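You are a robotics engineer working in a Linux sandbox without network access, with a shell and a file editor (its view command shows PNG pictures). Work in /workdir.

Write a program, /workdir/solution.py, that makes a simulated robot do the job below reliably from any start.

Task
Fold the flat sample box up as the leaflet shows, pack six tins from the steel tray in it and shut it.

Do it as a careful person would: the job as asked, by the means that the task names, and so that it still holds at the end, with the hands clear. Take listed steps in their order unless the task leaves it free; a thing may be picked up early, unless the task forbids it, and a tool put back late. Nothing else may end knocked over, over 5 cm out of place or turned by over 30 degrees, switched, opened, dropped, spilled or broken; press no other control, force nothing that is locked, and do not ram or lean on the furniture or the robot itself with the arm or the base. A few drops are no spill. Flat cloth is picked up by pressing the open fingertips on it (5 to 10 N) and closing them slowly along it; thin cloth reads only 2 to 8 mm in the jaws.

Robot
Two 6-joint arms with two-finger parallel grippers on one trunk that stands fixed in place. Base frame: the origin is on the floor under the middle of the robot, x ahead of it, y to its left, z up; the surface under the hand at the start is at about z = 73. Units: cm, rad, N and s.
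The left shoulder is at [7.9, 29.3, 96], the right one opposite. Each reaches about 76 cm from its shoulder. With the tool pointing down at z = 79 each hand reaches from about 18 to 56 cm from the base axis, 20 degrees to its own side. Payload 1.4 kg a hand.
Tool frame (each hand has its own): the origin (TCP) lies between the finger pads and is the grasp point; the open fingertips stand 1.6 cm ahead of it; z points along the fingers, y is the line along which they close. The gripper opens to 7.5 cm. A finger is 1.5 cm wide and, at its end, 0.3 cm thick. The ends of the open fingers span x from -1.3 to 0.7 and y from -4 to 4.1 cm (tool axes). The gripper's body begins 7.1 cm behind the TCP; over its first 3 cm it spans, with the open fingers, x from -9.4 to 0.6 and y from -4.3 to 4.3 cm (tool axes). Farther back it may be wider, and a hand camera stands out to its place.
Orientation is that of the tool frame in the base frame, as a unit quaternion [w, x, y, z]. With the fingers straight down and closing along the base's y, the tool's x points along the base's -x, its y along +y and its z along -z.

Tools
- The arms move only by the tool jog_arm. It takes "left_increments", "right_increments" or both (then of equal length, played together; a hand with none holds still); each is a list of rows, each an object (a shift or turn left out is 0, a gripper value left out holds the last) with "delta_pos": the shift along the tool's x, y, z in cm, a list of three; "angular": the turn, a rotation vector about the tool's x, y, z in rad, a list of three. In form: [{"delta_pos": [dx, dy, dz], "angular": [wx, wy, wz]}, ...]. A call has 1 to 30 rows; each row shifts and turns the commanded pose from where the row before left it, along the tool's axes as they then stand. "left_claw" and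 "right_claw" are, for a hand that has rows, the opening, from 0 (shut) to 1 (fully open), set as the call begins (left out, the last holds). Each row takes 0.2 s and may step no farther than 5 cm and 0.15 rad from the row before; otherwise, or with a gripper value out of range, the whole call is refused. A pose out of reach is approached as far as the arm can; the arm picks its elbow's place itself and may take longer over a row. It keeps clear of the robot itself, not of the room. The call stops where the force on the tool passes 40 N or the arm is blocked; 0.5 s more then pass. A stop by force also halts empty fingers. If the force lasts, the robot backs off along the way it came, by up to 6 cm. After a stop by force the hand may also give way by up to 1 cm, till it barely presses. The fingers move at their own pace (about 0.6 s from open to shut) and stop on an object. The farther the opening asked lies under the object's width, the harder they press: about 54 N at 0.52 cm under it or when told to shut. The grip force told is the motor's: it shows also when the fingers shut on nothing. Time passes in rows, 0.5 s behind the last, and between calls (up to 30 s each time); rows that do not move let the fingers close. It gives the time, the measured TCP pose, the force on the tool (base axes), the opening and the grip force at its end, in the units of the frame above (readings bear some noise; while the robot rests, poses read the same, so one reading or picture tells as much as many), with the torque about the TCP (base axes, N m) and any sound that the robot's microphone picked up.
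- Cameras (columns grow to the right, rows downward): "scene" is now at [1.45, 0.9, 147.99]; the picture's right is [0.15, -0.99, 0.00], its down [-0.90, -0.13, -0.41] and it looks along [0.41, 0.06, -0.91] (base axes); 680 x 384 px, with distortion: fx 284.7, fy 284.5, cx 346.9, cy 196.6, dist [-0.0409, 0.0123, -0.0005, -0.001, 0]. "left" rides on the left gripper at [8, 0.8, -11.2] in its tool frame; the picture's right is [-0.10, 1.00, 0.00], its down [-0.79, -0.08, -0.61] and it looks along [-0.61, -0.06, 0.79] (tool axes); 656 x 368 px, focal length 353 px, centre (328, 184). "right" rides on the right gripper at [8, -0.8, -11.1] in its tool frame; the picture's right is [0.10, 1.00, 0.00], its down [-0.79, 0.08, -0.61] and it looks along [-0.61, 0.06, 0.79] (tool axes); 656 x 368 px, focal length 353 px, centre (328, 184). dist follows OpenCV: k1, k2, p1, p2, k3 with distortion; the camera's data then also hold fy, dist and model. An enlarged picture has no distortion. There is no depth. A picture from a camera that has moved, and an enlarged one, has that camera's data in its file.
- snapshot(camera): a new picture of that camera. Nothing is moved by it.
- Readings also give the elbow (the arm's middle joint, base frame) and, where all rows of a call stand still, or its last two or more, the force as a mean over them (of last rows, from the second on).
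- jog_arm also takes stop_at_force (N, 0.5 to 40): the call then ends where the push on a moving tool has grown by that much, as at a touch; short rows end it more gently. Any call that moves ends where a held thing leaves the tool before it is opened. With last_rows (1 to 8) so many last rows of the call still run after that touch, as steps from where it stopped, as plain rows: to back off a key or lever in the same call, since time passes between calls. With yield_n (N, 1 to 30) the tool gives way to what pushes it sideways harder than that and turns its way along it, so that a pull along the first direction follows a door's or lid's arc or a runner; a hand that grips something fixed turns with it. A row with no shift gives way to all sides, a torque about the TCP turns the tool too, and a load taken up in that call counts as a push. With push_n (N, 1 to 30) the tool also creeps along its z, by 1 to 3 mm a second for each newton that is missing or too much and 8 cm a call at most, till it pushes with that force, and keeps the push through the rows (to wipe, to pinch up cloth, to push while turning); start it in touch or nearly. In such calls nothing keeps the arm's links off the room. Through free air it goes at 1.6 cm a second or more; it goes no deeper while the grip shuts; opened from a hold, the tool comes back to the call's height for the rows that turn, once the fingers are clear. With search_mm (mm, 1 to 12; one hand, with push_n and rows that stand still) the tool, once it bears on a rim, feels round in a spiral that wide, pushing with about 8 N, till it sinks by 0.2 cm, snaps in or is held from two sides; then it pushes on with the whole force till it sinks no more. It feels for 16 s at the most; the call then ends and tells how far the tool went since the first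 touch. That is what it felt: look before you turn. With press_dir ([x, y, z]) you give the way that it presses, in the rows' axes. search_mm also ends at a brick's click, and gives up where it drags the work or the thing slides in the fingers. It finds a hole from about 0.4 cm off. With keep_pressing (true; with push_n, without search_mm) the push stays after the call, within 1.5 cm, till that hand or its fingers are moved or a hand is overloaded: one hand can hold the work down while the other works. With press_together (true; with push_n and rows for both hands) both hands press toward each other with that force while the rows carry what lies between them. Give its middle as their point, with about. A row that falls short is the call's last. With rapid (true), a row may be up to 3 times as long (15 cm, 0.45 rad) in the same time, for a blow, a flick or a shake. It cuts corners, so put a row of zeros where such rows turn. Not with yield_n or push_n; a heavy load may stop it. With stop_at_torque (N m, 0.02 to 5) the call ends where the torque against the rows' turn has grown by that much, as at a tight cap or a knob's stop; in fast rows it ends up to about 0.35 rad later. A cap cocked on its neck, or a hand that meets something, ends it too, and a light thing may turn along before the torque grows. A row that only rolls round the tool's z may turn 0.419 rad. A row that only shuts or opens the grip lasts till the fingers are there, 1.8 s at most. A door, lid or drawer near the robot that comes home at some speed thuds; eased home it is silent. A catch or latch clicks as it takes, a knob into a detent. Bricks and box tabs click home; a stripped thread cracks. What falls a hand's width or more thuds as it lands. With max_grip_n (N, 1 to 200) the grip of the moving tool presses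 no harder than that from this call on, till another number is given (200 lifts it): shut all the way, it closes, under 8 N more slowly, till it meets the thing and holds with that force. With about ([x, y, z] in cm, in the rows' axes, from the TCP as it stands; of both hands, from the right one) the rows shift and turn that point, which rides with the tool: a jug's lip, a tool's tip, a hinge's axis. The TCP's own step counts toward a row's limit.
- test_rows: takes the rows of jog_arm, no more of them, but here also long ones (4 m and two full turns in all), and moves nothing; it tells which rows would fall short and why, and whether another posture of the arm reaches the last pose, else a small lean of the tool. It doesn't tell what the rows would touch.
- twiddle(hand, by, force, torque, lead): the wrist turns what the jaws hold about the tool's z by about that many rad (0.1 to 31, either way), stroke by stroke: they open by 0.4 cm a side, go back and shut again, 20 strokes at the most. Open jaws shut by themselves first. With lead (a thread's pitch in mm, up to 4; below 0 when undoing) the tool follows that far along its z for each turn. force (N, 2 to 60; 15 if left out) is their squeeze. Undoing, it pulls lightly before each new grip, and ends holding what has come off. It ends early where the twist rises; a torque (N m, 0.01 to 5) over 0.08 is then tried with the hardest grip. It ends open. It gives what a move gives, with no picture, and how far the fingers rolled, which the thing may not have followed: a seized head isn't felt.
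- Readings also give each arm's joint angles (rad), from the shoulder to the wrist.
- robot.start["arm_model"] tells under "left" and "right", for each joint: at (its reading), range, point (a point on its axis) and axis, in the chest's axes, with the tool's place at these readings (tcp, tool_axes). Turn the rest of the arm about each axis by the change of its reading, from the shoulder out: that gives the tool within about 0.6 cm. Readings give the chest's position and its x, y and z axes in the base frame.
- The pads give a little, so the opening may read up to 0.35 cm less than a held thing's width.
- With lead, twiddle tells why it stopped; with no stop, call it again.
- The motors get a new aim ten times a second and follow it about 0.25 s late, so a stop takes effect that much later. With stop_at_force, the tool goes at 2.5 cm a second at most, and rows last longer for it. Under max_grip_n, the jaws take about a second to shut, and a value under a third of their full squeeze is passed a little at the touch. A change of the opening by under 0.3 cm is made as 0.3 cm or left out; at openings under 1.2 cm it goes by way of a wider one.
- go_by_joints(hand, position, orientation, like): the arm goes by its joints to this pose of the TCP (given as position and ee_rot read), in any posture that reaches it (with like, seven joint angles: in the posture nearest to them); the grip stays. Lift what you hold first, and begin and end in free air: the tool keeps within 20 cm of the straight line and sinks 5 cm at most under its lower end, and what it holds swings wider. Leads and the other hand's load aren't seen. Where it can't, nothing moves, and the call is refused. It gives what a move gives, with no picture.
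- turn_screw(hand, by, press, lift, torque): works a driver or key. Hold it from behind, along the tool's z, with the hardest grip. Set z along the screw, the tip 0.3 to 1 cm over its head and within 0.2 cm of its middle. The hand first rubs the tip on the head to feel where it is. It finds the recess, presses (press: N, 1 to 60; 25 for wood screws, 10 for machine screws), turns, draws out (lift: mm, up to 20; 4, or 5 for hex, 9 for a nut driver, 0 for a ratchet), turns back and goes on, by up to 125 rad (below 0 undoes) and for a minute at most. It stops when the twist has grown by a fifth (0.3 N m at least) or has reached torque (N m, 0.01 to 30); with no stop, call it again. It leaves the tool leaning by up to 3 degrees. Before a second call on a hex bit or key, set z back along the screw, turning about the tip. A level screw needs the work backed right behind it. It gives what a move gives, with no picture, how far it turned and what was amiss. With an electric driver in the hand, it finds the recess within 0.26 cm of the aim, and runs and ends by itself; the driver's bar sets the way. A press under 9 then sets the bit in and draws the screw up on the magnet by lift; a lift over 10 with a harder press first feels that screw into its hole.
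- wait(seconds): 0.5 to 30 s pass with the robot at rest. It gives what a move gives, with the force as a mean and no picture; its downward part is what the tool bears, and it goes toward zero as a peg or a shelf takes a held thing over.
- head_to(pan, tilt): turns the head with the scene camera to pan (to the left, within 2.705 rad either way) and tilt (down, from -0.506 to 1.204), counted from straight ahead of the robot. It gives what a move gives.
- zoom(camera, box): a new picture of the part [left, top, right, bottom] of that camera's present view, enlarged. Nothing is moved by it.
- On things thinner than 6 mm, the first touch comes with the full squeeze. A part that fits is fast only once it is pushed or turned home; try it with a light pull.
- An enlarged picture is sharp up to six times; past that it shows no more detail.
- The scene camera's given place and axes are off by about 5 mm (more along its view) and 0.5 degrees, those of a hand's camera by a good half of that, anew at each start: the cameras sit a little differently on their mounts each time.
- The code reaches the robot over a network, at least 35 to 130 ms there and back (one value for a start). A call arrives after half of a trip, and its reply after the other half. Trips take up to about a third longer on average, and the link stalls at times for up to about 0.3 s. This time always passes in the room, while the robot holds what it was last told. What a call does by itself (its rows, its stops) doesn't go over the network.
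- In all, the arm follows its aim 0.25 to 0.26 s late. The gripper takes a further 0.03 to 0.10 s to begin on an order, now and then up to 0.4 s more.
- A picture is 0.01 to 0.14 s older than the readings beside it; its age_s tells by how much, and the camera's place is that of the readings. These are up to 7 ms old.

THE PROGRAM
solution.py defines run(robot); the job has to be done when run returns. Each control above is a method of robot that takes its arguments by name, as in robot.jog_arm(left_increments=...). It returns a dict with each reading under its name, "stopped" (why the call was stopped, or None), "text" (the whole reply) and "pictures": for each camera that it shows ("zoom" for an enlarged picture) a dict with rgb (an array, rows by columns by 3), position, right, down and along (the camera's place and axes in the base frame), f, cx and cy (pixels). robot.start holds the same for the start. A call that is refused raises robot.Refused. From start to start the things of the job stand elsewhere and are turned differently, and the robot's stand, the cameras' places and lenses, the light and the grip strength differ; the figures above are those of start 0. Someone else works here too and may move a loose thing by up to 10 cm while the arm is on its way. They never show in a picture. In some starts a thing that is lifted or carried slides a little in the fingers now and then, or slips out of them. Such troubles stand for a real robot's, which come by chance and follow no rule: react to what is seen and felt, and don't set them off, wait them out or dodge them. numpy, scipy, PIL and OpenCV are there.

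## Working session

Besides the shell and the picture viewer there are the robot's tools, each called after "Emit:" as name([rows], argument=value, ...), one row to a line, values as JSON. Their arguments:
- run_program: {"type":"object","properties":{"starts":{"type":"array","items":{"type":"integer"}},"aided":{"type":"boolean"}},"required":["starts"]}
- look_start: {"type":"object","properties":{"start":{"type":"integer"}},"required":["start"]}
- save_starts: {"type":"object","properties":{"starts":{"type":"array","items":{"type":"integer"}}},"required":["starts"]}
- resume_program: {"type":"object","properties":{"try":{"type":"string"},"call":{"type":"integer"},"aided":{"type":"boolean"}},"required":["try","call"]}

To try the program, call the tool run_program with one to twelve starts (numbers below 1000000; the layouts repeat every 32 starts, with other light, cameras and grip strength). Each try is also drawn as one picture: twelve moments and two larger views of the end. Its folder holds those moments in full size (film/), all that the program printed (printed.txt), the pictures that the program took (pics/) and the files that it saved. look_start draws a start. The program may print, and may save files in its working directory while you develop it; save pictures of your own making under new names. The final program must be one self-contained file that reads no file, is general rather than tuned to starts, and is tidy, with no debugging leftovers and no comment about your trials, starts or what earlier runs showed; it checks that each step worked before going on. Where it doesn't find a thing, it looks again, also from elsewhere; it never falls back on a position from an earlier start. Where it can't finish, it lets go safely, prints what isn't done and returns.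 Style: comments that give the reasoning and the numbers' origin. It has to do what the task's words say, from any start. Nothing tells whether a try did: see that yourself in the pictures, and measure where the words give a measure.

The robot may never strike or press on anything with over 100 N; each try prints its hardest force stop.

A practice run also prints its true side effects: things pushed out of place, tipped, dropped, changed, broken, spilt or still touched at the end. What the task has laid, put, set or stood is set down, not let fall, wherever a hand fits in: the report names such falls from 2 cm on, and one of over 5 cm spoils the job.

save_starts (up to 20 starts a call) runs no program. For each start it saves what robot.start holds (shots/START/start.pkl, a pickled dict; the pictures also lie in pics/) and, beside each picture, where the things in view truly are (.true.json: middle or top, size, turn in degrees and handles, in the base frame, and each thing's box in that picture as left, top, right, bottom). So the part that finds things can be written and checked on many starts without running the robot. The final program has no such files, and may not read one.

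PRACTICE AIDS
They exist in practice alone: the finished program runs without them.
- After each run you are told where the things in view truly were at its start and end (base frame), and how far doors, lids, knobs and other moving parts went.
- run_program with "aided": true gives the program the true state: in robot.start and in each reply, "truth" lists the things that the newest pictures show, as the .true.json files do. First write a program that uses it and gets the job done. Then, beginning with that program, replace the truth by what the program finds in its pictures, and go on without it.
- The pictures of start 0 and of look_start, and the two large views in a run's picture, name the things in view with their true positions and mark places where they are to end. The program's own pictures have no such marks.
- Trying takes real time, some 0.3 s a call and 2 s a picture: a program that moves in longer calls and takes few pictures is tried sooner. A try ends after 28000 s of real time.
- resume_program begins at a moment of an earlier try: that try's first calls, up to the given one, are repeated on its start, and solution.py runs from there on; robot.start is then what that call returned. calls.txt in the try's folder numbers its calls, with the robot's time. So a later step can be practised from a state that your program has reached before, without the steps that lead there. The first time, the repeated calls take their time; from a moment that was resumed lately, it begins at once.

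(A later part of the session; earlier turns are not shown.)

```bash
cd /workdir; ls dev dev/src; wc -l dev/src/*.py; cat dev/mk.sh; cat dev/src/a_geom.py dev/src/b_card.py
```

```text
dev:
an1.py
an2.py
an3.py
cyc.py
e1.py
e10.py
e11.py
e12.py
e13.py
e14.py
e15.py
e16.py
e17.py
e18.py
e19.py
e2.py
e20.py
e3.py
e4.py
e5.py
e6.py
e7.py
e8.py
e9.py
ed.py
edge.py
f.sh
fake.py
fitc.py
fitk.py
g.sh
h.sh
kin.py
l.sh
lab.py
lab2.py
lib0.py
lib1.py
load.py
map.py
mk.sh
mont.py
off.py
old_wings.txt
ov.py
p.sh
pinch.py
plan1.py
plan10.py
plan2.py
plan3.py
plan4.py
plan5.py
plan6.py
plan7.py
plan8.py
plan9.py
reach.py
rect.py
replay.py
res.py
resume.py
rp.py
selfc.py
selfc2.py
selfc3.py
settle.py
spy.py
src
src_bak_054
src_bak_065
src_bak_066
src_bak_pre_eyes
standing.pkl
stop.py
summ.py
t.py
tabs.py
tins.py
top.py
tops.py
why.py
x1.py

dev/src:
a_geom.py
b_card.py
c_view.py
d_arm.py
e_world.py
e_yfind.py
e_zroom.py
f_rig.py
g_eyes.py
h_skills.py
i_tins.py
j_job.py
    63 dev/src/a_geom.py
   117 dev/src/b_card.py
   144 dev/src/c_view.py
   104 dev/src/d_arm.py
   236 dev/src/e_world.py
   116 dev/src/e_yfind.py
   176 dev/src/e_zroom.py
   252 dev/src/f_rig.py
   197 dev/src/g_eyes.py
   692 dev/src/h_skills.py
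   166 dev/src/i_tins.py
   219 dev/src/j_job.py
  2482 total
#!/bin/bash
# dev build: dev/mk.sh [extra files]; final: dev/mk.sh final
cd /workdir
if [ "$1" = final ]; then cat dev/src/*.py > solution.py; else cat dev/src/*.py dev/lab2.py $(for e in "$@"; do echo dev/$e.py; done) > solution.py; fi
python3 -c "import ast;ast.parse(open('solution.py').read())"; python3 -m pyflakes solution.py 2>/dev/null | head
import re
from contextlib import suppress
from copy import copy
from itertools import islice, permutations, product

import cv2
import numpy as np
from scipy.optimize import linear_sum_assignment
from scipy.spatial.distance import cdist
from scipy.spatial.transform import Rotation

X, Y, Z = np.eye(3)
rad, deg = np.radians, np.degrees


def unit(v):
    v = np.asarray(v, float)
    return v / np.linalg.norm(v, axis=-1, keepdims=True)


def rot(v):
    """Rotation matrix of a rotation vector."""
    angle = float(np.linalg.norm(v))
    if angle < 1e-12:
        return np.eye(3)
    x, y, z = np.asarray(v) / angle
    k = np.array([[0, -z, y], [z, 0, -x], [-y, x, 0]])
    return np.eye(3) + np.sin(angle) * k + (1 - np.cos(angle)) * k @ k


def rotvec(m):
    return Rotation.from_matrix(m).as_rotvec()


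def frame(r=np.eye(3), p=(0, 0, 0)):
    t = np.eye(4)
    t[:3, :3], t[:3, 3] = r, p
    return t


def inverse(t):
    return frame(t[:3, :3].T, -t[:3, :3].T @ t[:3, 3])


def yaw_of(t):
    return np.arctan2(t[1, 0], t[0, 0])


def apply(t, points):
    return np.asarray(points, float) @ t[:3, :3].T + t[:3, 3]


def turn_about(point, v):
    """The rigid motion that turns by the rotation vector v about a point."""
    r = rot(v)
    return frame(r, point - r @ point)


def axes(z, x_hint):
    """Tool axes with the fingers along z and x as near to x_hint as can be."""
    z = unit(z)
    x = unit(x_hint - z * (z @ np.asarray(x_hint, float)))
    return np.column_stack([x, np.cross(z, x), z])


# ---------------------------------------------------------------- the card
# Box frame: the origin is under the middle of the floor panel, v (its y) runs
# toward the front wall, u (its x) toward the "far" side, z up. The net was
# measured in rectified, enlarged pictures of the flat box (cm).
CARD = 0.3
SIDE_U, SIDE_TOP = 9.65, 14.62
EAR_V, WALL_V = 7.33, 7.66
RIM_V, INNER_V, INNER_END = 12.56, 13.24, 17.9
WING_U, FLAP_V, FLAP_END = 9.21, -26.9, -31.1
TIN_RADIUS, TIN_HEIGHT = 2.3, 2.2


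class Slab:
    """A convex outline between two heights."""

    def __init__(self, outline, low, high):
        self.outline, self.low, self.high = np.array(outline, float), low, high
        self.ends = np.roll(self.outline, -1, axis=0)
        along = unit(self.ends - self.outline)
        area = np.sum(self.outline[:, 0] * self.ends[:, 1] - self.outline[:, 1] * self.ends[:, 0])
        self.normals = np.sign(area) * np.column_stack([along[:, 1], -along[:, 0]])
        self.offsets = np.sum(self.outline * self.normals, 1)

    def outside(self, points):
        """How far points lie outside the outline."""
        return (points[..., :2] @ self.normals.T - self.offsets).max(-1)

    def distance(self, points):
        side, over = self.outside(points), np.maximum(self.low - points[..., 2], points[..., 2] - self.high)
        return np.where((side > 0) & (over > 0), np.hypot(side, over), np.maximum(side, over))


class Drum(Slab):
    """The body of a tin that stands upright."""

    def __init__(self, middle):
        self.middle, self.low, self.high = middle, middle[2] - TIN_HEIGHT / 2, middle[2] + TIN_HEIGHT / 2

    def outside(self, points):
        return np.linalg.norm(points[..., :2] - self.middle[:2], axis=-1) - TIN_RADIUS

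    def corners(self):
        return np.array([self.middle + rot(Z * angle) @ [TIN_RADIUS + 0.2, 0, z * TIN_HEIGHT / 2]
                         for angle in rad(np.arange(0, 360, 30)) for z in (1, -1)])


class Panel(Slab):
    """A rigid piece of the net, hinged to its parent along a crease."""

    def __init__(self, parent, pivot, outward, outline, creases):
        super().__init__(outline, 0, CARD)
        self.parent = parent
        self.pivot = np.array([*pivot, CARD / 2])
        self.outward = np.array([*outward, 0.0])
        self.axis = np.cross(self.outward, Z)  # a positive turn lifts the panel
        self.cuts = [cut for i, cut in enumerate(zip(self.outline, self.ends, self.normals)) if i not in creases]


def build_net():
    def band(w0, v0, w1, v1):
        return [(w0, v0), (w1, v1), (-w1, v1), (-w0, v0)]

    net = {"floor": Panel(None, (0, 0), (1, 0), band(SIDE_U, -WALL_V, SIDE_U, WALL_V), (0, 1, 2, 3))}
    net["front"] = Panel("floor", (0, WALL_V), (0, 1), band(9.87, WALL_V, 9.87, RIM_V), (1, 3))
    net["rim"] = Panel("front", (0, RIM_V), (0, 1), band(9.45, RIM_V, 9.4, INNER_V), (1, 3))
    net["inner"] = Panel("rim", (0, INNER_V), (0, 1), band(9.4, INNER_V, 9.08, INNER_END), (1, 3))
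    net["back"] = Panel("floor", (0, -WALL_V), (0, -1), band(9.72, -WALL_V, 9.72, -RIM_V), (1, 3))
    net["lid"] = Panel("back", (0, -RIM_V), (0, -1), band(9.3, -RIM_V, 9.3, FLAP_V), (0, 1, 2, 3))
    net["flap"] = Panel("lid", (0, FLAP_V), (0, -1), band(8.7, FLAP_V, 7.72, FLAP_END), (3,))
    wing = [(WING_U, -13.35), (10.1, -13.55), (10.7, -13.95), (11.8, -15.05), (12.6, -16.3),
            (13.35, -17.8), (13.35, -24.75), (WING_U, -26.45)]
    for name, s in (("far", 1), ("near", -1)):
        side = [(SIDE_U, -EAR_V), (SIDE_TOP, -EAR_V), (SIDE_TOP, EAR_V), (SIDE_U, EAR_V)]
        net[name] = Panel("floor", (s * SIDE_U, 0), (s, 0), np.multiply(side, (s, 1)), (0, 2, 3))
        ear = [(10.05, EAR_V), (14.43, EAR_V), (14.43, 11.15), (13.4, 13.15), (10.05, 13.15)]
        for end, e in (("front", 1), ("back", -1)):
            net[f"{name} {end} ear"] = Panel(name, (0, e * EAR_V), (0, e), np.multiply(ear, (s, e)), (0,))
        net[f"{name} wing"] = Panel("lid", (s * WING_U, 0), (s, 0), np.multiply(wing, (s, 1)), (7,))
    # The inner wall's free edge carries two tabs, and the floor two slots for them.
    for a, b, v in ((-9.08, -7.3, INNER_END), (-6.9, -3.8, 18.2), (-3.4, 3.4, INNER_END),
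                    (3.8, 6.9, 18.2), (7.3, 9.08, INNER_END)):
        net["inner"].cuts.append((np.array([a, v]), np.array([b, v]), np.array([0.0, 1.0])))
    for s in (1, -1):
        for v, n in ((6.7, 1.0), (7.2, -1.0)):
            net["floor"].cuts.append((np.array([s * 3.7, v]), np.array([s * 7.0, v]), np.array([0.0, n])))
    return net


NET = build_net()
CREASES = [name for name in NET if name != "floor"]


def panel_frames(angles, base=np.eye(4)):
    """For each panel, the motion that takes it from the flat net to its place."""
    frames = {"floor": base}
    for name in CREASES:
        panel = NET[name]
        frames[name] = frames[panel.parent] @ turn_about(panel.pivot, rad(angles.get(name, 0.0)) * panel.axis)
    return frames


def cut_samples(pitch=0.5):
    """Points on the cut edges, on both faces: panel, place, outward direction, face's normal."""
    rows = []
    for k, panel in enumerate(NET.values()):
        for a, b, n in panel.cuts:
            count = max(1, int(np.linalg.norm(b - a) / pitch))
            for t in (np.arange(count) + 0.5) / count:
                for z, face in ((CARD, 1), (0, -1)):
                    rows.append([k, *(a + t * (b - a)), z, *n, 0, 0, 0, face])
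    rows = np.array(rows)
    return rows[:, 0].astype(int), rows[:, 1:4], rows[:, 4:7], rows[:, 7:10]


CUT_PANEL, CUT_POINT, CUT_OUT, CUT_FACE = cut_samples()
```

```bash
cd /workdir; cat dev/src/c_view.py dev/src/d_arm.py dev/src/e_world.py
```

```text
# ---------------------------------------------------------------- pictures
class View:
    """One picture, with its camera's pose (camera to base) and lens."""

    def __init__(self, camera, picture):
        self.camera = camera
        self.rgb = np.asarray(picture["rgb"], np.float32)
        r = np.column_stack([picture["right"], picture["down"], picture["along"]])
        self.pose = frame(Rotation.from_matrix(r).as_matrix(), picture["position"])
        self.focal = np.array([picture["f"], picture.get("fy", picture["f"])])
        self.centre = np.array([picture["cx"], picture["cy"]]) - 0.5  # as array indices
        self.dist = np.array(picture.get("dist", np.zeros(5)), float)
        self.size = np.array(self.rgb.shape[1::-1])
        smooth = cv2.GaussianBlur(self.rgb, (0, 0), 0.7)
        # Green minus red is linear in a mixed pixel, so it places an edge truly;
        # divided by the brightness it tells card (0.2) from wood (-0.07) and greys (0).
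        self.excess = smooth[..., 1] - smooth[..., 0]
        self.level = smooth[..., 1] + smooth[..., 0] + 10
        self.hidden = self.bare = np.zeros(self.excess.shape, np.uint8)  # for the card, and for the tins

    def project(self, points, pose):
        local = apply(inverse(pose), points)
        xy = np.clip(local[..., :2] / np.maximum(local[..., 2:], 1e-2), -3, 3)
        if self.dist.any():
            k1, k2, p1, p2, k3 = self.dist
            x, y = xy[..., 0], xy[..., 1]
            r2 = x * x + y * y
            gain = 1 + r2 * (k1 + r2 * (k2 + r2 * k3))
            xy = np.stack([x * gain + 2 * p1 * x * y + p2 * (r2 + 2 * x * x),
                           y * gain + p1 * (r2 + 2 * y * y) + 2 * p2 * x * y], -1)
        return xy * self.focal + self.centre

    def onto_plane(self, pixels, pose, height):
        """Where the rays through these pixels meet a level plane."""
        xy = (np.asarray(pixels, float).reshape(-1, 2) - self.centre) / self.focal
        if self.dist.any():
            xy = cv2.undistortPoints(xy[:, None], np.eye(3), self.dist)[:, 0]
        rays = np.column_stack([xy, np.ones(len(xy))]) @ pose[:3, :3].T
        eye = pose[:3, 3]
        return eye + rays * ((height - eye[2]) / np.minimum(rays[:, 2:], -1e-3))

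    @staticmethod
    def sample(image, pixels):
        at = np.asarray(pixels, np.float32)
        flat = at.reshape(-1, at.shape[-2], 2)
        values = cv2.remap(image, flat[..., 0], flat[..., 1], cv2.INTER_LINEAR, borderMode=cv2.BORDER_REPLICATE)
        return values.reshape(at.shape[:-1] + image.shape[2:])

    def shows(self, pixels, mask=None):
        inside = np.all((pixels > 3) & (pixels < self.size - 4), -1)
        index = np.clip(pixels, 0, self.size - 1).astype(int)
        return inside & ((self.hidden if mask is None else mask)[index[..., 1], index[..., 0]] == 0)

    def green(self, pixels):
        return self.sample(self.excess, pixels) > GREEN * self.sample(self.level, pixels)

    def hide(self, points, pose, grow):
        """Mark the picture of a convex body, given by its corners, as not telling anything."""
        local = apply(inverse(pose), points)
        if (local[:, 2] > 1).sum() >= 3:
            hull = cv2.convexHull(self.project(points[local[:, 2] > 1], pose).astype(np.int32))
            cv2.fillConvexPoly(self.hidden, hull, 1)
            cv2.polylines(self.hidden, [hull], True, 1, 2 * grow)


GREEN = 0.09  # between the card's 0.2 and the 0.04 that a colour cast gives to grey


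def first_panel_hit(frames, eye, targets):
    """For rays from the eye through the targets: the nearest panel's share of the way (inf: none)."""
    nearest = np.full(len(targets), np.inf)
    for name, panel in NET.items():
        back = inverse(frames[name])
        start, rays = apply(back, eye), (targets - eye) @ back[:3, :3].T
        face = CARD if start[2] > CARD / 2 else 0.0
        share = (face - start[2]) / np.where(np.abs(rays[:, 2]) < 1e-9, 1e-9, rays[:, 2])
        hit = (share > 0) & (panel.outside(start + share[:, None] * rays) < 0)
        nearest = np.where(hit, np.minimum(nearest, share), nearest)
    return nearest


def place_cuts(frames, index):
    stack = np.array(list(frames[name] for name in NET))[CUT_PANEL[index]]
    turn = stack[:, :3, :3]
    return [np.einsum("nij,nj->ni", turn, CUT_POINT[index]) + stack[:, :3, 3],
            np.einsum("nij,nj->ni", turn, CUT_OUT[index]), np.einsum("nij,nj->ni", turn, CUT_FACE[index])]


def visible_cuts(view, pose, frames):
    """The cut edges at which this view should show green turning into something else.

    Gives their indices, pixels and outward directions in the picture. The cut
    itself is brown, so an edge shows against other card too if the cut faces the eye.
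    """
    index = np.arange(len(CUT_PANEL))
    points, out, face = place_cuts(frames, index)
    eye = pose[:3, 3]
    sight = unit(eye - points)
    pixels = view.project(points, pose)
    keep = (np.sum(face * sight, 1) > 0.12) & view.shows(pixels)
    index, points, out, face, sight, pixels = (a[keep] for a in (index, points, out, face, sight, pixels))
    along = unit(view.project(points + 0.05 * np.cross(out, face), pose) - pixels + 1e-9)
    normal = np.column_stack([along[:, 1], -along[:, 0]])
    normal *= np.sign(np.sum(normal * (view.project(points + 0.05 * out, pose) - pixels), 1))[:, None]
    distance = np.linalg.norm(eye - points, axis=1)
    pixel_size = distance / view.focal[0]
    unblocked = first_panel_hit(frames, eye, points - 0.1 * out) > 1 - 0.25 / distance
    cut_shows = CARD * np.sum(out * sight, 1) > 1.6 * pixel_size
    beside = points + (normal @ pose[:3, :2].T) * np.maximum(3 * pixel_size, 0.12)[:, None]
    on_table = np.isinf(first_panel_hit(frames, eye, beside))
    keep = unblocked & (cut_shows | on_table)
    return index[keep], pixels[keep], normal[keep]


def edge_strength(view, pixels, normal, reach):
    """Along each normal, at every pixel within reach: how clearly green ends there (0 to 1)."""
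    steps = np.arange(-reach - 3, reach + 4)
    line = pixels[:, None] + steps[None, :, None] * normal[:, None]
    excess, level = view.sample(view.excess, line), view.sample(view.level, line)
    inner = (excess[:, :-6] + excess[:, 1:-5]) / (level[:, :-6] + level[:, 1:-5])
    fall = (excess[:, 2:-4] - excess[:, 4:-2]) / np.minimum(level[:, 1:-5], 400)
    outer = np.minimum(excess[:, 4:-2] / level[:, 4:-2], excess[:, 5:-1] / level[:, 5:-1])
    good = (inner > GREEN) & (outer < 0.7 * inner) & view.shows(line[:, 1:-5]) & view.shows(line[:, 5:-1])
    return np.where(good, np.maximum(fall, 0), 0.0)


def find_edges(view, pixels, normal, reach):
    """The nearest clear end of the green along each normal, each within its reach: pixels, or nan."""
    if not len(pixels):
        return np.zeros(0)
    widest = int(np.ceil(reach.max())) + 1
    strength = edge_strength(view, pixels, normal, widest)
    peak = (strength[:, 1:-1] >= strength[:, :-2]) & (strength[:, 1:-1] >= strength[:, 2:]) & (strength[:, 1:-1] > 0.035)
    offsets = np.arange(-widest + 1, widest)
    share = np.abs(offsets) / reach[:, None]
    merit = np.where(peak & (share <= 1), np.minimum(strength[:, 1:-1], 0.1) * np.exp(-2 * share ** 2), 0)
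    best = merit.argmax(1)
    rows = np.arange(len(best))
    a, b, c = strength[rows, best], strength[rows, best + 1], strength[rows, best + 2]
    fine = np.where((a > 0) & (c > 0), 0.5 * (a - c) / np.minimum(a - 2 * b + c, -1e-6), 0)
    return np.where(merit.max(1) > 0, offsets[best] + fine, np.nan)



# ---------------------------------------------------------------- the arms
# Link sizes (cm) and joint ranges (rad) are those of robot.start["arm_model"].
# The left arm is the mirror image of the right one.
SIGN = {"left": -1, "right": 1}
SHOULDER_OUT, SHOULDER_Z, UPPER_ARM, FOREARM, FOREARM_BEND, WRIST_LINK = 2.0, 96.0, 26.4, 25.22, 0.2403, 7.39
WRIST_TO_TCP = np.array([4.41, 0.0, 16.63])
JOINT_LOW = np.array([-2.583, -1.536, 0.035, -1.536, 0.035, -2.059])
JOINT_HIGH = np.array([3.019, 2.059, 3.054, 1.536, 3.107, 2.059])


def arm_base(hand):
    return np.array([6.0, -30.0 * SIGN[hand], 0.0])


def arm_chain(hand, q):
    """The tool's pose for six joint angles, and each joint's point and axis."""
    s = SIGN[hand]
    plane = rot(Z * s * q[0])
    out, across = plane[:, 0], plane[:, 1]
    points = [arm_base(hand), arm_base(hand) + SHOULDER_OUT * out + SHOULDER_Z * Z]
    for length, slope in ((UPPER_ARM, q[1]), (FOREARM, q[1] + q[2] - FOREARM_BEND), (WRIST_LINK, sum(q[1:4]))):
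        points.append(points[-1] + length * (np.sin(slope) * out + np.cos(slope) * Z))
    wrist = plane @ rot(Y * sum(q[1:4])) @ rot(X * s * (q[4] - np.pi / 2))
    r = wrist @ rot(Z * s * q[5])
    joint_axes = [s * Z, across, across, across, s * wrist[:, 0], s * wrist[:, 2]]
    return frame(r, points[-1] + r @ WRIST_TO_TCP), np.array(points + points[-1:]), np.array(joint_axes)


def arm_angles(hand, poses, offset=0.0):
    """Elbow-up joint angles for tool poses (any number), and the room left to the nearest joint limit.

    The limits also hold for the joints' readings, which are less than the angles by the offset.
    """
    s = SIGN[hand]
    r = poses[..., :3, :3]
    wrist = poses[..., :3, 3] - r @ WRIST_TO_TCP - arm_base(hand)
    bearing = np.arctan2(wrist[..., 1], wrist[..., 0])
    c, n = np.cos(bearing)[..., None], np.sin(bearing)[..., None]
    out, across = c * r[..., 0, :] + n * r[..., 1, :], c * r[..., 1, :] - n * r[..., 0, :]
    pitch = np.arctan2(out[..., 2], r[..., 2, 2]) % (2 * np.pi)
    far = np.hypot(wrist[..., 0], wrist[..., 1]) - SHOULDER_OUT - WRIST_LINK * np.sin(pitch)
    up = wrist[..., 2] - SHOULDER_Z - WRIST_LINK * np.cos(pitch)
    cosine = (far ** 2 + up ** 2 - UPPER_ARM ** 2 - FOREARM ** 2) / (2 * UPPER_ARM * FOREARM)
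    bend = np.arccos(np.clip(cosine, -1, 1))
    lean = np.arctan2(far, up) - np.arctan2(FOREARM * np.sin(bend), UPPER_ARM + FOREARM * np.cos(bend))
    q = np.stack([s * bearing, lean, bend + FOREARM_BEND, pitch - lean - bend - FOREARM_BEND,
                  np.pi / 2 - s * np.arcsin(np.clip(across[..., 2], -1, 1)),
                  s * np.arctan2(across[..., 0], across[..., 1])], -1)
    room = np.minimum(q - JOINT_LOW - np.maximum(offset, 0), JOINT_HIGH + np.minimum(offset, 0) - q).min(-1)
    return q, np.minimum(room, np.where(cosine < 1, 0.5 * bend - 0.1, -0.1 - 3 * (cosine - 1)))


# The hand in its tool frame, from the robot's description and its outline in the
# hand cameras. A finger's cross sections: z, x from, x to, thickness.
FINGER = ((1.6, -0.6, 0.7, 0.28), (-1.4, -4.1, 0.7, 0.8), (-6.2, -9.4, 0.7, 2.5))
TIP, OPEN = 1.6, 7.5  # the fingertips' lead over the TCP, and the widest opening


def box_corners(x, y, z):
    return np.array([[a, b, c] for a in x for b in y for c in z], float)


def finger_pieces(opening):
    """The corners of each finger's two convex halves."""
    pieces = []
    for side in (1, -1):
        rings = [box_corners((x0, x1), side * (opening / 2 + np.array([0, thick])), (z,)) for z, x0, x1, thick in FINGER]
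        pieces += [np.vstack(rings[:2]), np.vstack(rings[1:])]
    return pieces


def hand_pieces(opening):
    half = max(4.6, opening / 2 + 2.6)
    return finger_pieces(opening) + [box_corners((-9.4, 0.9), (-half, half), (-6.4, -10.1))]


WRIST_PIECES = [box_corners((-7.6, -1.2), (-3.2, 3.2), (-10, -20)),  # the gripper's motor
                box_corners((5.5, 10.8), (-3, 3), (-10, -14.8)),  # the camera
                box_corners((-2, 7), (-1.3, 1.3), (-12, -15))]  # its stalk


def link_piece(a, b, radius):
    return np.vstack([p + box_corners(*[(-radius, radius)] * 3) * 0.85 for p in (a, b)])


def arm_pieces(hand, q, opening):
    """Convex pieces that cover the whole arm, in the base frame."""
    tool, points, _ = arm_chain(hand, q)
    links = [link_piece(a, b, r) for a, b, r in zip(points[1:4], points[2:5], (6, 5, 4.5))]
    return [apply(tool, piece) for piece in hand_pieces(opening) + WRIST_PIECES] + links


def sag(hand, q):
    """How far the joints give under the arm's weight, beyond their mean (degrees).

    Hand-camera views of a known object give 0.25 and 0.6 degrees per N m at the
    elbow and the wrist; the masses (kg) need only be rough for that.
    """
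    tool, points, joint_axes = arm_chain(hand, q)
    loads = ((1.0, (points[2] + points[3]) / 2), (0.4, points[4]), (0.8, apply(tool, [-3.5, 0, -10])))
    torque = [sum(0.0981 * m * joint_axes[j] @ np.cross(at - points[j], -Z) for m, at in loads[j - 2:]) for j in (2, 3)]
    return np.array([0, 0, 0.25 * (torque[0] - 4.0), 0.6 * (torque[1] - 0.7), 0, 0])


# ---------------------------------------------------------------- what is where
TABLE_Z = 73.0
HANDS = ("left", "right")


def blocks(**sizes):
    ends = np.cumsum(list(sizes.values()))
    return {name: np.arange(end - size, end) for (name, size), end in zip(sizes.items(), ends)}


# The state, in cm and degrees. A joint truly stands at its reading plus a fixed
# offset plus a small play that changes as it moves; a mount is a camera's error.
SLOT = blocks(box=6, creases=len(CREASES), scene_mount=6, left_offset=6, left_play=6, left_mount=6,
              right_offset=6, right_play=6, right_mount=6)
SLOT.update({name: SLOT["creases"][[k]] for k, name in enumerate(CREASES)})
PLAY = np.array([0.12, 0.12, 0.15, 0.3, 0.3, 0.2])
# The hand cameras' places in their tool frames; the pictures' own are noisy.
LENS = {hand: frame(Rotation.from_matrix(np.array([[0.098 * s, -0.787, -0.609], [0.995, 0.078 * s, 0.059 * s],
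                                                   [0, -0.612, 0.791]])).as_matrix(), [8.0, -0.79 * s, -11.2])
        for hand, s in SIGN.items()}


def carried_by(crease):
    """For each panel: does it turn with this crease?"""
    def hangs(name):
        return name is not None and (name == crease or hangs(NET[name].parent))
    return np.array([hangs(name) for name in NET])


CARRIED = {name: carried_by(name) for name in CREASES}


def twists(pose_of, x, slots):
    """How a pose moves (shift at the origin, turn) per unit of each of these state values."""
    back, result = inverse(pose_of(x)), []
    for k in slots:
        nudged = x.copy()
        nudged[k] += 1e-4
        d = (pose_of(nudged) @ back) / 1e-4
        result.append([*d[:3, 3], d[2, 1], d[0, 2], d[1, 0]])
    return np.array(result).T


class World:
    """A Kalman filter over the box, its creases, and the errors of arms and cameras."""

    def __init__(self):
        spread = np.zeros(SLOT["right_mount"][-1] + 1)
        spread[SLOT["box"]] = 1
        spread[SLOT["creases"]] = 0.3
        spread[SLOT["scene_mount"]] = [0.5, 0.5, 0.8, 0.5, 0.5, 0.5]
        for hand in HANDS:
            spread[SLOT[hand + "_offset"]] = [1.0, 1.3, 1.5, 3.0, 2.0, 2.0]
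            spread[SLOT[hand + "_play"]] = PLAY
            spread[SLOT[hand + "_mount"]] = [0.2, 0.2, 0.25, 0.3, 0.3, 0.3]
        self.x, self.cov = np.zeros(len(spread)), np.diag(spread ** 2)
        self.joints, self.opening = {}, {}
        self.locked = ()  # creases that can no longer move

    def assume(self, name, value, spread):
        """Forget what was known of a part of the state, and take this instead."""
        slots = SLOT[name]
        self.cov[slots, :] = self.cov[:, slots] = 0
        self.cov[slots, slots] = np.square(spread)
        self.x[slots] = value

    def doubt(self, name, spread):
        self.cov[SLOT[name], SLOT[name]] += np.square(spread)

    def put_box(self, pose, shift):
        """The box lies on the table within about shift cm of this pose."""
        self.assume("box", [*pose[:2, 3], 0, 0, 0, deg(yaw_of(pose))], [shift, shift, 0.03, 0.1, 0.1, 1 + 2.5 * shift])

    def supposing(self, shape, pose=None, shift=0.6, wander=3.0):
        """A copy in which some creases are about at the angles of shape, and the box about at pose.

        The other folded creases may have wandered by so many degrees, as they do whenever the card is handled.
        """
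        world = copy(self)
        world.x, world.cov = self.x.copy(), self.cov.copy()
        for name, angle in self.angles().items():
            if name in self.locked:
                continue
            if name in shape:
                world.assume(name, shape[name], 2.5 if name in ("rim", "inner") else 5)
            else:
                k = SLOT[name][0]
                world.cov[k, k] = max(world.cov[k, k], (wander if abs(angle) > 3 else 0.3) ** 2)
        if pose is not None:
            world.put_box(pose, shift)
        return world

    def locking(self, shape):
        """A copy in which some creases are at the angles of shape for good."""
        world = self.supposing({})
        for name, angle in shape.items():
            world.assume(name, angle, 0.5)
        world.locked = tuple(shape)
        return world

    def note_readings(self, reply):
        for hand in HANDS:
            q = np.delete(reply[hand + "_joint angles"], 2)
            # The play is new after about half a radian of travel.
            keep = np.exp(-np.abs(q - self.joints.get(hand, q)) / 0.5)
            slots = SLOT[hand + "_play"]
            self.x[slots] *= keep
            self.cov[slots, :] *= keep[:, None]
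            self.cov[:, slots] *= keep
            self.cov[slots, slots] += PLAY ** 2 * (1 - keep ** 2)
            self.joints[hand], self.opening[hand] = q, reply[hand + "_grip_width"]

    def box(self, x=None):
        b = (self.x if x is None else x)[SLOT["box"]]
        return frame(rot(Z * rad(b[5])) @ rot(rad([b[3], b[4], 0])), b[:3] + TABLE_Z * Z)

    def angles(self, x=None):
        return dict(zip(CREASES, (self.x if x is None else x)[SLOT["creases"]]))

    def frames(self, x=None):
        return panel_frames(self.angles(x), self.box(x))

    def joint_error(self, hand, q, x):
        return rad(x[SLOT[hand + "_offset"]] + x[SLOT[hand + "_play"]] + sag(hand, q))

    def true_joints(self, hand, x=None):
        return self.joints[hand] + self.joint_error(hand, self.joints[hand], self.x if x is None else x)

    def tool(self, hand, x=None):
        """Where the tool truly is."""
        return arm_chain(hand, self.true_joints(hand, x))[0]

    def reading_for(self, hand, pose):
        """The pose to command for the tool to be truly at this one."""
        q = arm_angles(hand, pose)[0]
        return arm_chain(hand, q - self.joint_error(hand, q, self.x))[0] @ inverse(arm_chain(hand, q)[0]) @ pose

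    def pose_for(self, hand, reading):
        q = arm_angles(hand, reading)[0]
        return arm_chain(hand, q + self.joint_error(hand, q, self.x))[0] @ inverse(arm_chain(hand, q)[0]) @ reading

    def camera(self, view, x=None):
        x = self.x if x is None else x
        mount = x[SLOT[view.camera + "_mount"]]
        if view.camera == "scene":
            return frame(rot(rad(mount[3:])) @ view.pose[:3, :3], view.pose[:3, 3] + mount[:3])
        return self.tool(view.camera, x) @ LENS[view.camera] @ frame(rot(rad(mount[3:])), mount[:3])

    def view(self, camera, picture):
        """A picture taken at the last readings, with the arms masked out."""
        view = View(camera, picture)
        pose = self.camera(view)
        for hand in HANDS:
            pieces = arm_pieces(hand, self.true_joints(hand), self.opening[hand])
            for piece in pieces[:5] if hand == camera else pieces:
                view.hide(piece, pose, grow=12 if hand == camera else 3)
        return view

    def edge_slopes(self, view, x, index, normal):
        """Pixels of these edge points, and how they move along their normals with the state."""
        frames, pose = self.frames(x), self.camera(view, x)
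        points = place_cuts(frames, index)[0]
        pixels = view.project(points, pose)
        pull = np.column_stack([np.sum((view.project(points + 0.01 * e, pose) - pixels) * normal, 1) / 0.01 for e in (X, Y, Z)])
        wrench = np.hstack([pull, np.cross(points, pull)])
        slope = np.zeros((len(index), len(x)))
        slope[:, SLOT["box"]] = wrench @ twists(self.box, x, SLOT["box"])
        for name in CREASES:
            axis = rad(frames[name][:3, :3] @ NET[name].axis)
            twist = np.r_[np.cross(apply(frames[name], NET[name].pivot), axis), axis]
            slope[:, SLOT[name][0]] = (wrench @ twist) * CARRIED[name][CUT_PANEL[index]]
        slots = np.concatenate([SLOT[key] for key in SLOT if key.startswith(view.camera + "_")])
        slope[:, slots] = -wrench @ twists(lambda at: self.camera(view, at), x, slots)
        return pixels, slope

    def silhouette(self, view):
        """The area (square cm) of card that this view should show, and that over which its green says otherwise."""
        pose, frames = self.camera(view), self.frames()
        pixels = np.mgrid[4:view.size[0]:8, 4:view.size[1]:8].reshape(2, -1).T
        pixels = pixels[view.shows(pixels)]
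        if not len(pixels):
            return 0.0, 0.0
        table = view.onto_plane(pixels, pose, TABLE_Z)
        share = first_panel_hit(frames, pose[:3, 3], table)
        card = np.isfinite(share)
        beside = np.all(np.abs(apply(inverse(frames["floor"]), table)[:, :2] - [0, -6.5]) < [19, 30], 1)
        area = (8 * np.minimum(share, 1) * ((table - pose[:3, 3]) @ pose[:3, 2]) / view.focal[0]) ** 2
        return area[card].sum(), area[(card | beside) & (card != view.green(pixels[None])[0])].sum()

    def fit(self, view, start=None, rounds=9):
        """Move the state till the model's cut edges lie on those seen (iterated Kalman update).

        Each edge is looked for only as far off as the state's doubt allows, and
        counts the less the farther it lies from what the others say.
        """
        x = (self.x if start is None else start).copy()
        prior = np.linalg.inv(self.cov)
        cov = self.cov
        for turn in range(rounds):
            expected, _, normal = visible_cuts(view, self.camera(view, x), self.frames(x))
            pixels, slope = self.edge_slopes(view, x, expected, normal)
            reach = np.clip(2.5 * np.sqrt(np.sum(slope @ cov * slope, 1)) + 2.5, 3, 45)
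            offset = find_edges(view, pixels, normal, reach)
            index, offset, slope, reach = (a[~np.isnan(offset)] for a in (expected, offset, slope, reach))
            step = np.zeros(len(x))
            for scale in (1.0, 0.6, 0.4, 0.3, 0.25):
                # Neighbouring points share their errors, hence a noise of as much as 1.8 pixels.
                trust = (1 + ((slope @ step - offset) / (scale * reach)) ** 2) ** (-1 if turn < 4 else -2) / 1.8 ** 2
                weight = prior + slope.T @ (slope * trust[:, None])
                step = np.linalg.solve(weight, prior @ (self.x - x) + slope.T @ (trust * offset))
            x += step
            cov = np.linalg.inv(weight) + self.cov * 0.25 ** (turn + 1) * (turn < rounds - 3)
        world = copy(self)
        world.x, world.cov = x, (cov + cov.T) / 2
        return Fit(world, view, expected, index[np.abs(slope @ step - offset) < 1.5], (x - self.x) @ prior @ (x - self.x))


class Fit:
    """A world fitted to a view, and how well it explains that view."""

    def __init__(self, world, view, expected, found, strain):
        self.world, self.expected, self.found = world, expected, found
        self.card, self.wrong = world.silhouette(view)
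        self.agrees = self.wrong < 0.15 * self.card + 5
        self.good = self.agrees and len(found) >= max(12, 0.6 * len(expected))
        self.score = len(found) - 0.7 * (len(expected) - len(found)) - 0.5 * self.wrong - 0.3 * strain

    def doubts(self, name):
        """Are most of the edges missing that this crease should bring into view?"""
        expected, found = (CARRIED[name][CUT_PANEL[index]].sum() for index in (self.expected, self.found))
        return found < 0.5 * expected - 2

    def differs(self, other):
        return np.abs(self.world.x - other.world.x)[SLOT["creases"]].max() > 12
```

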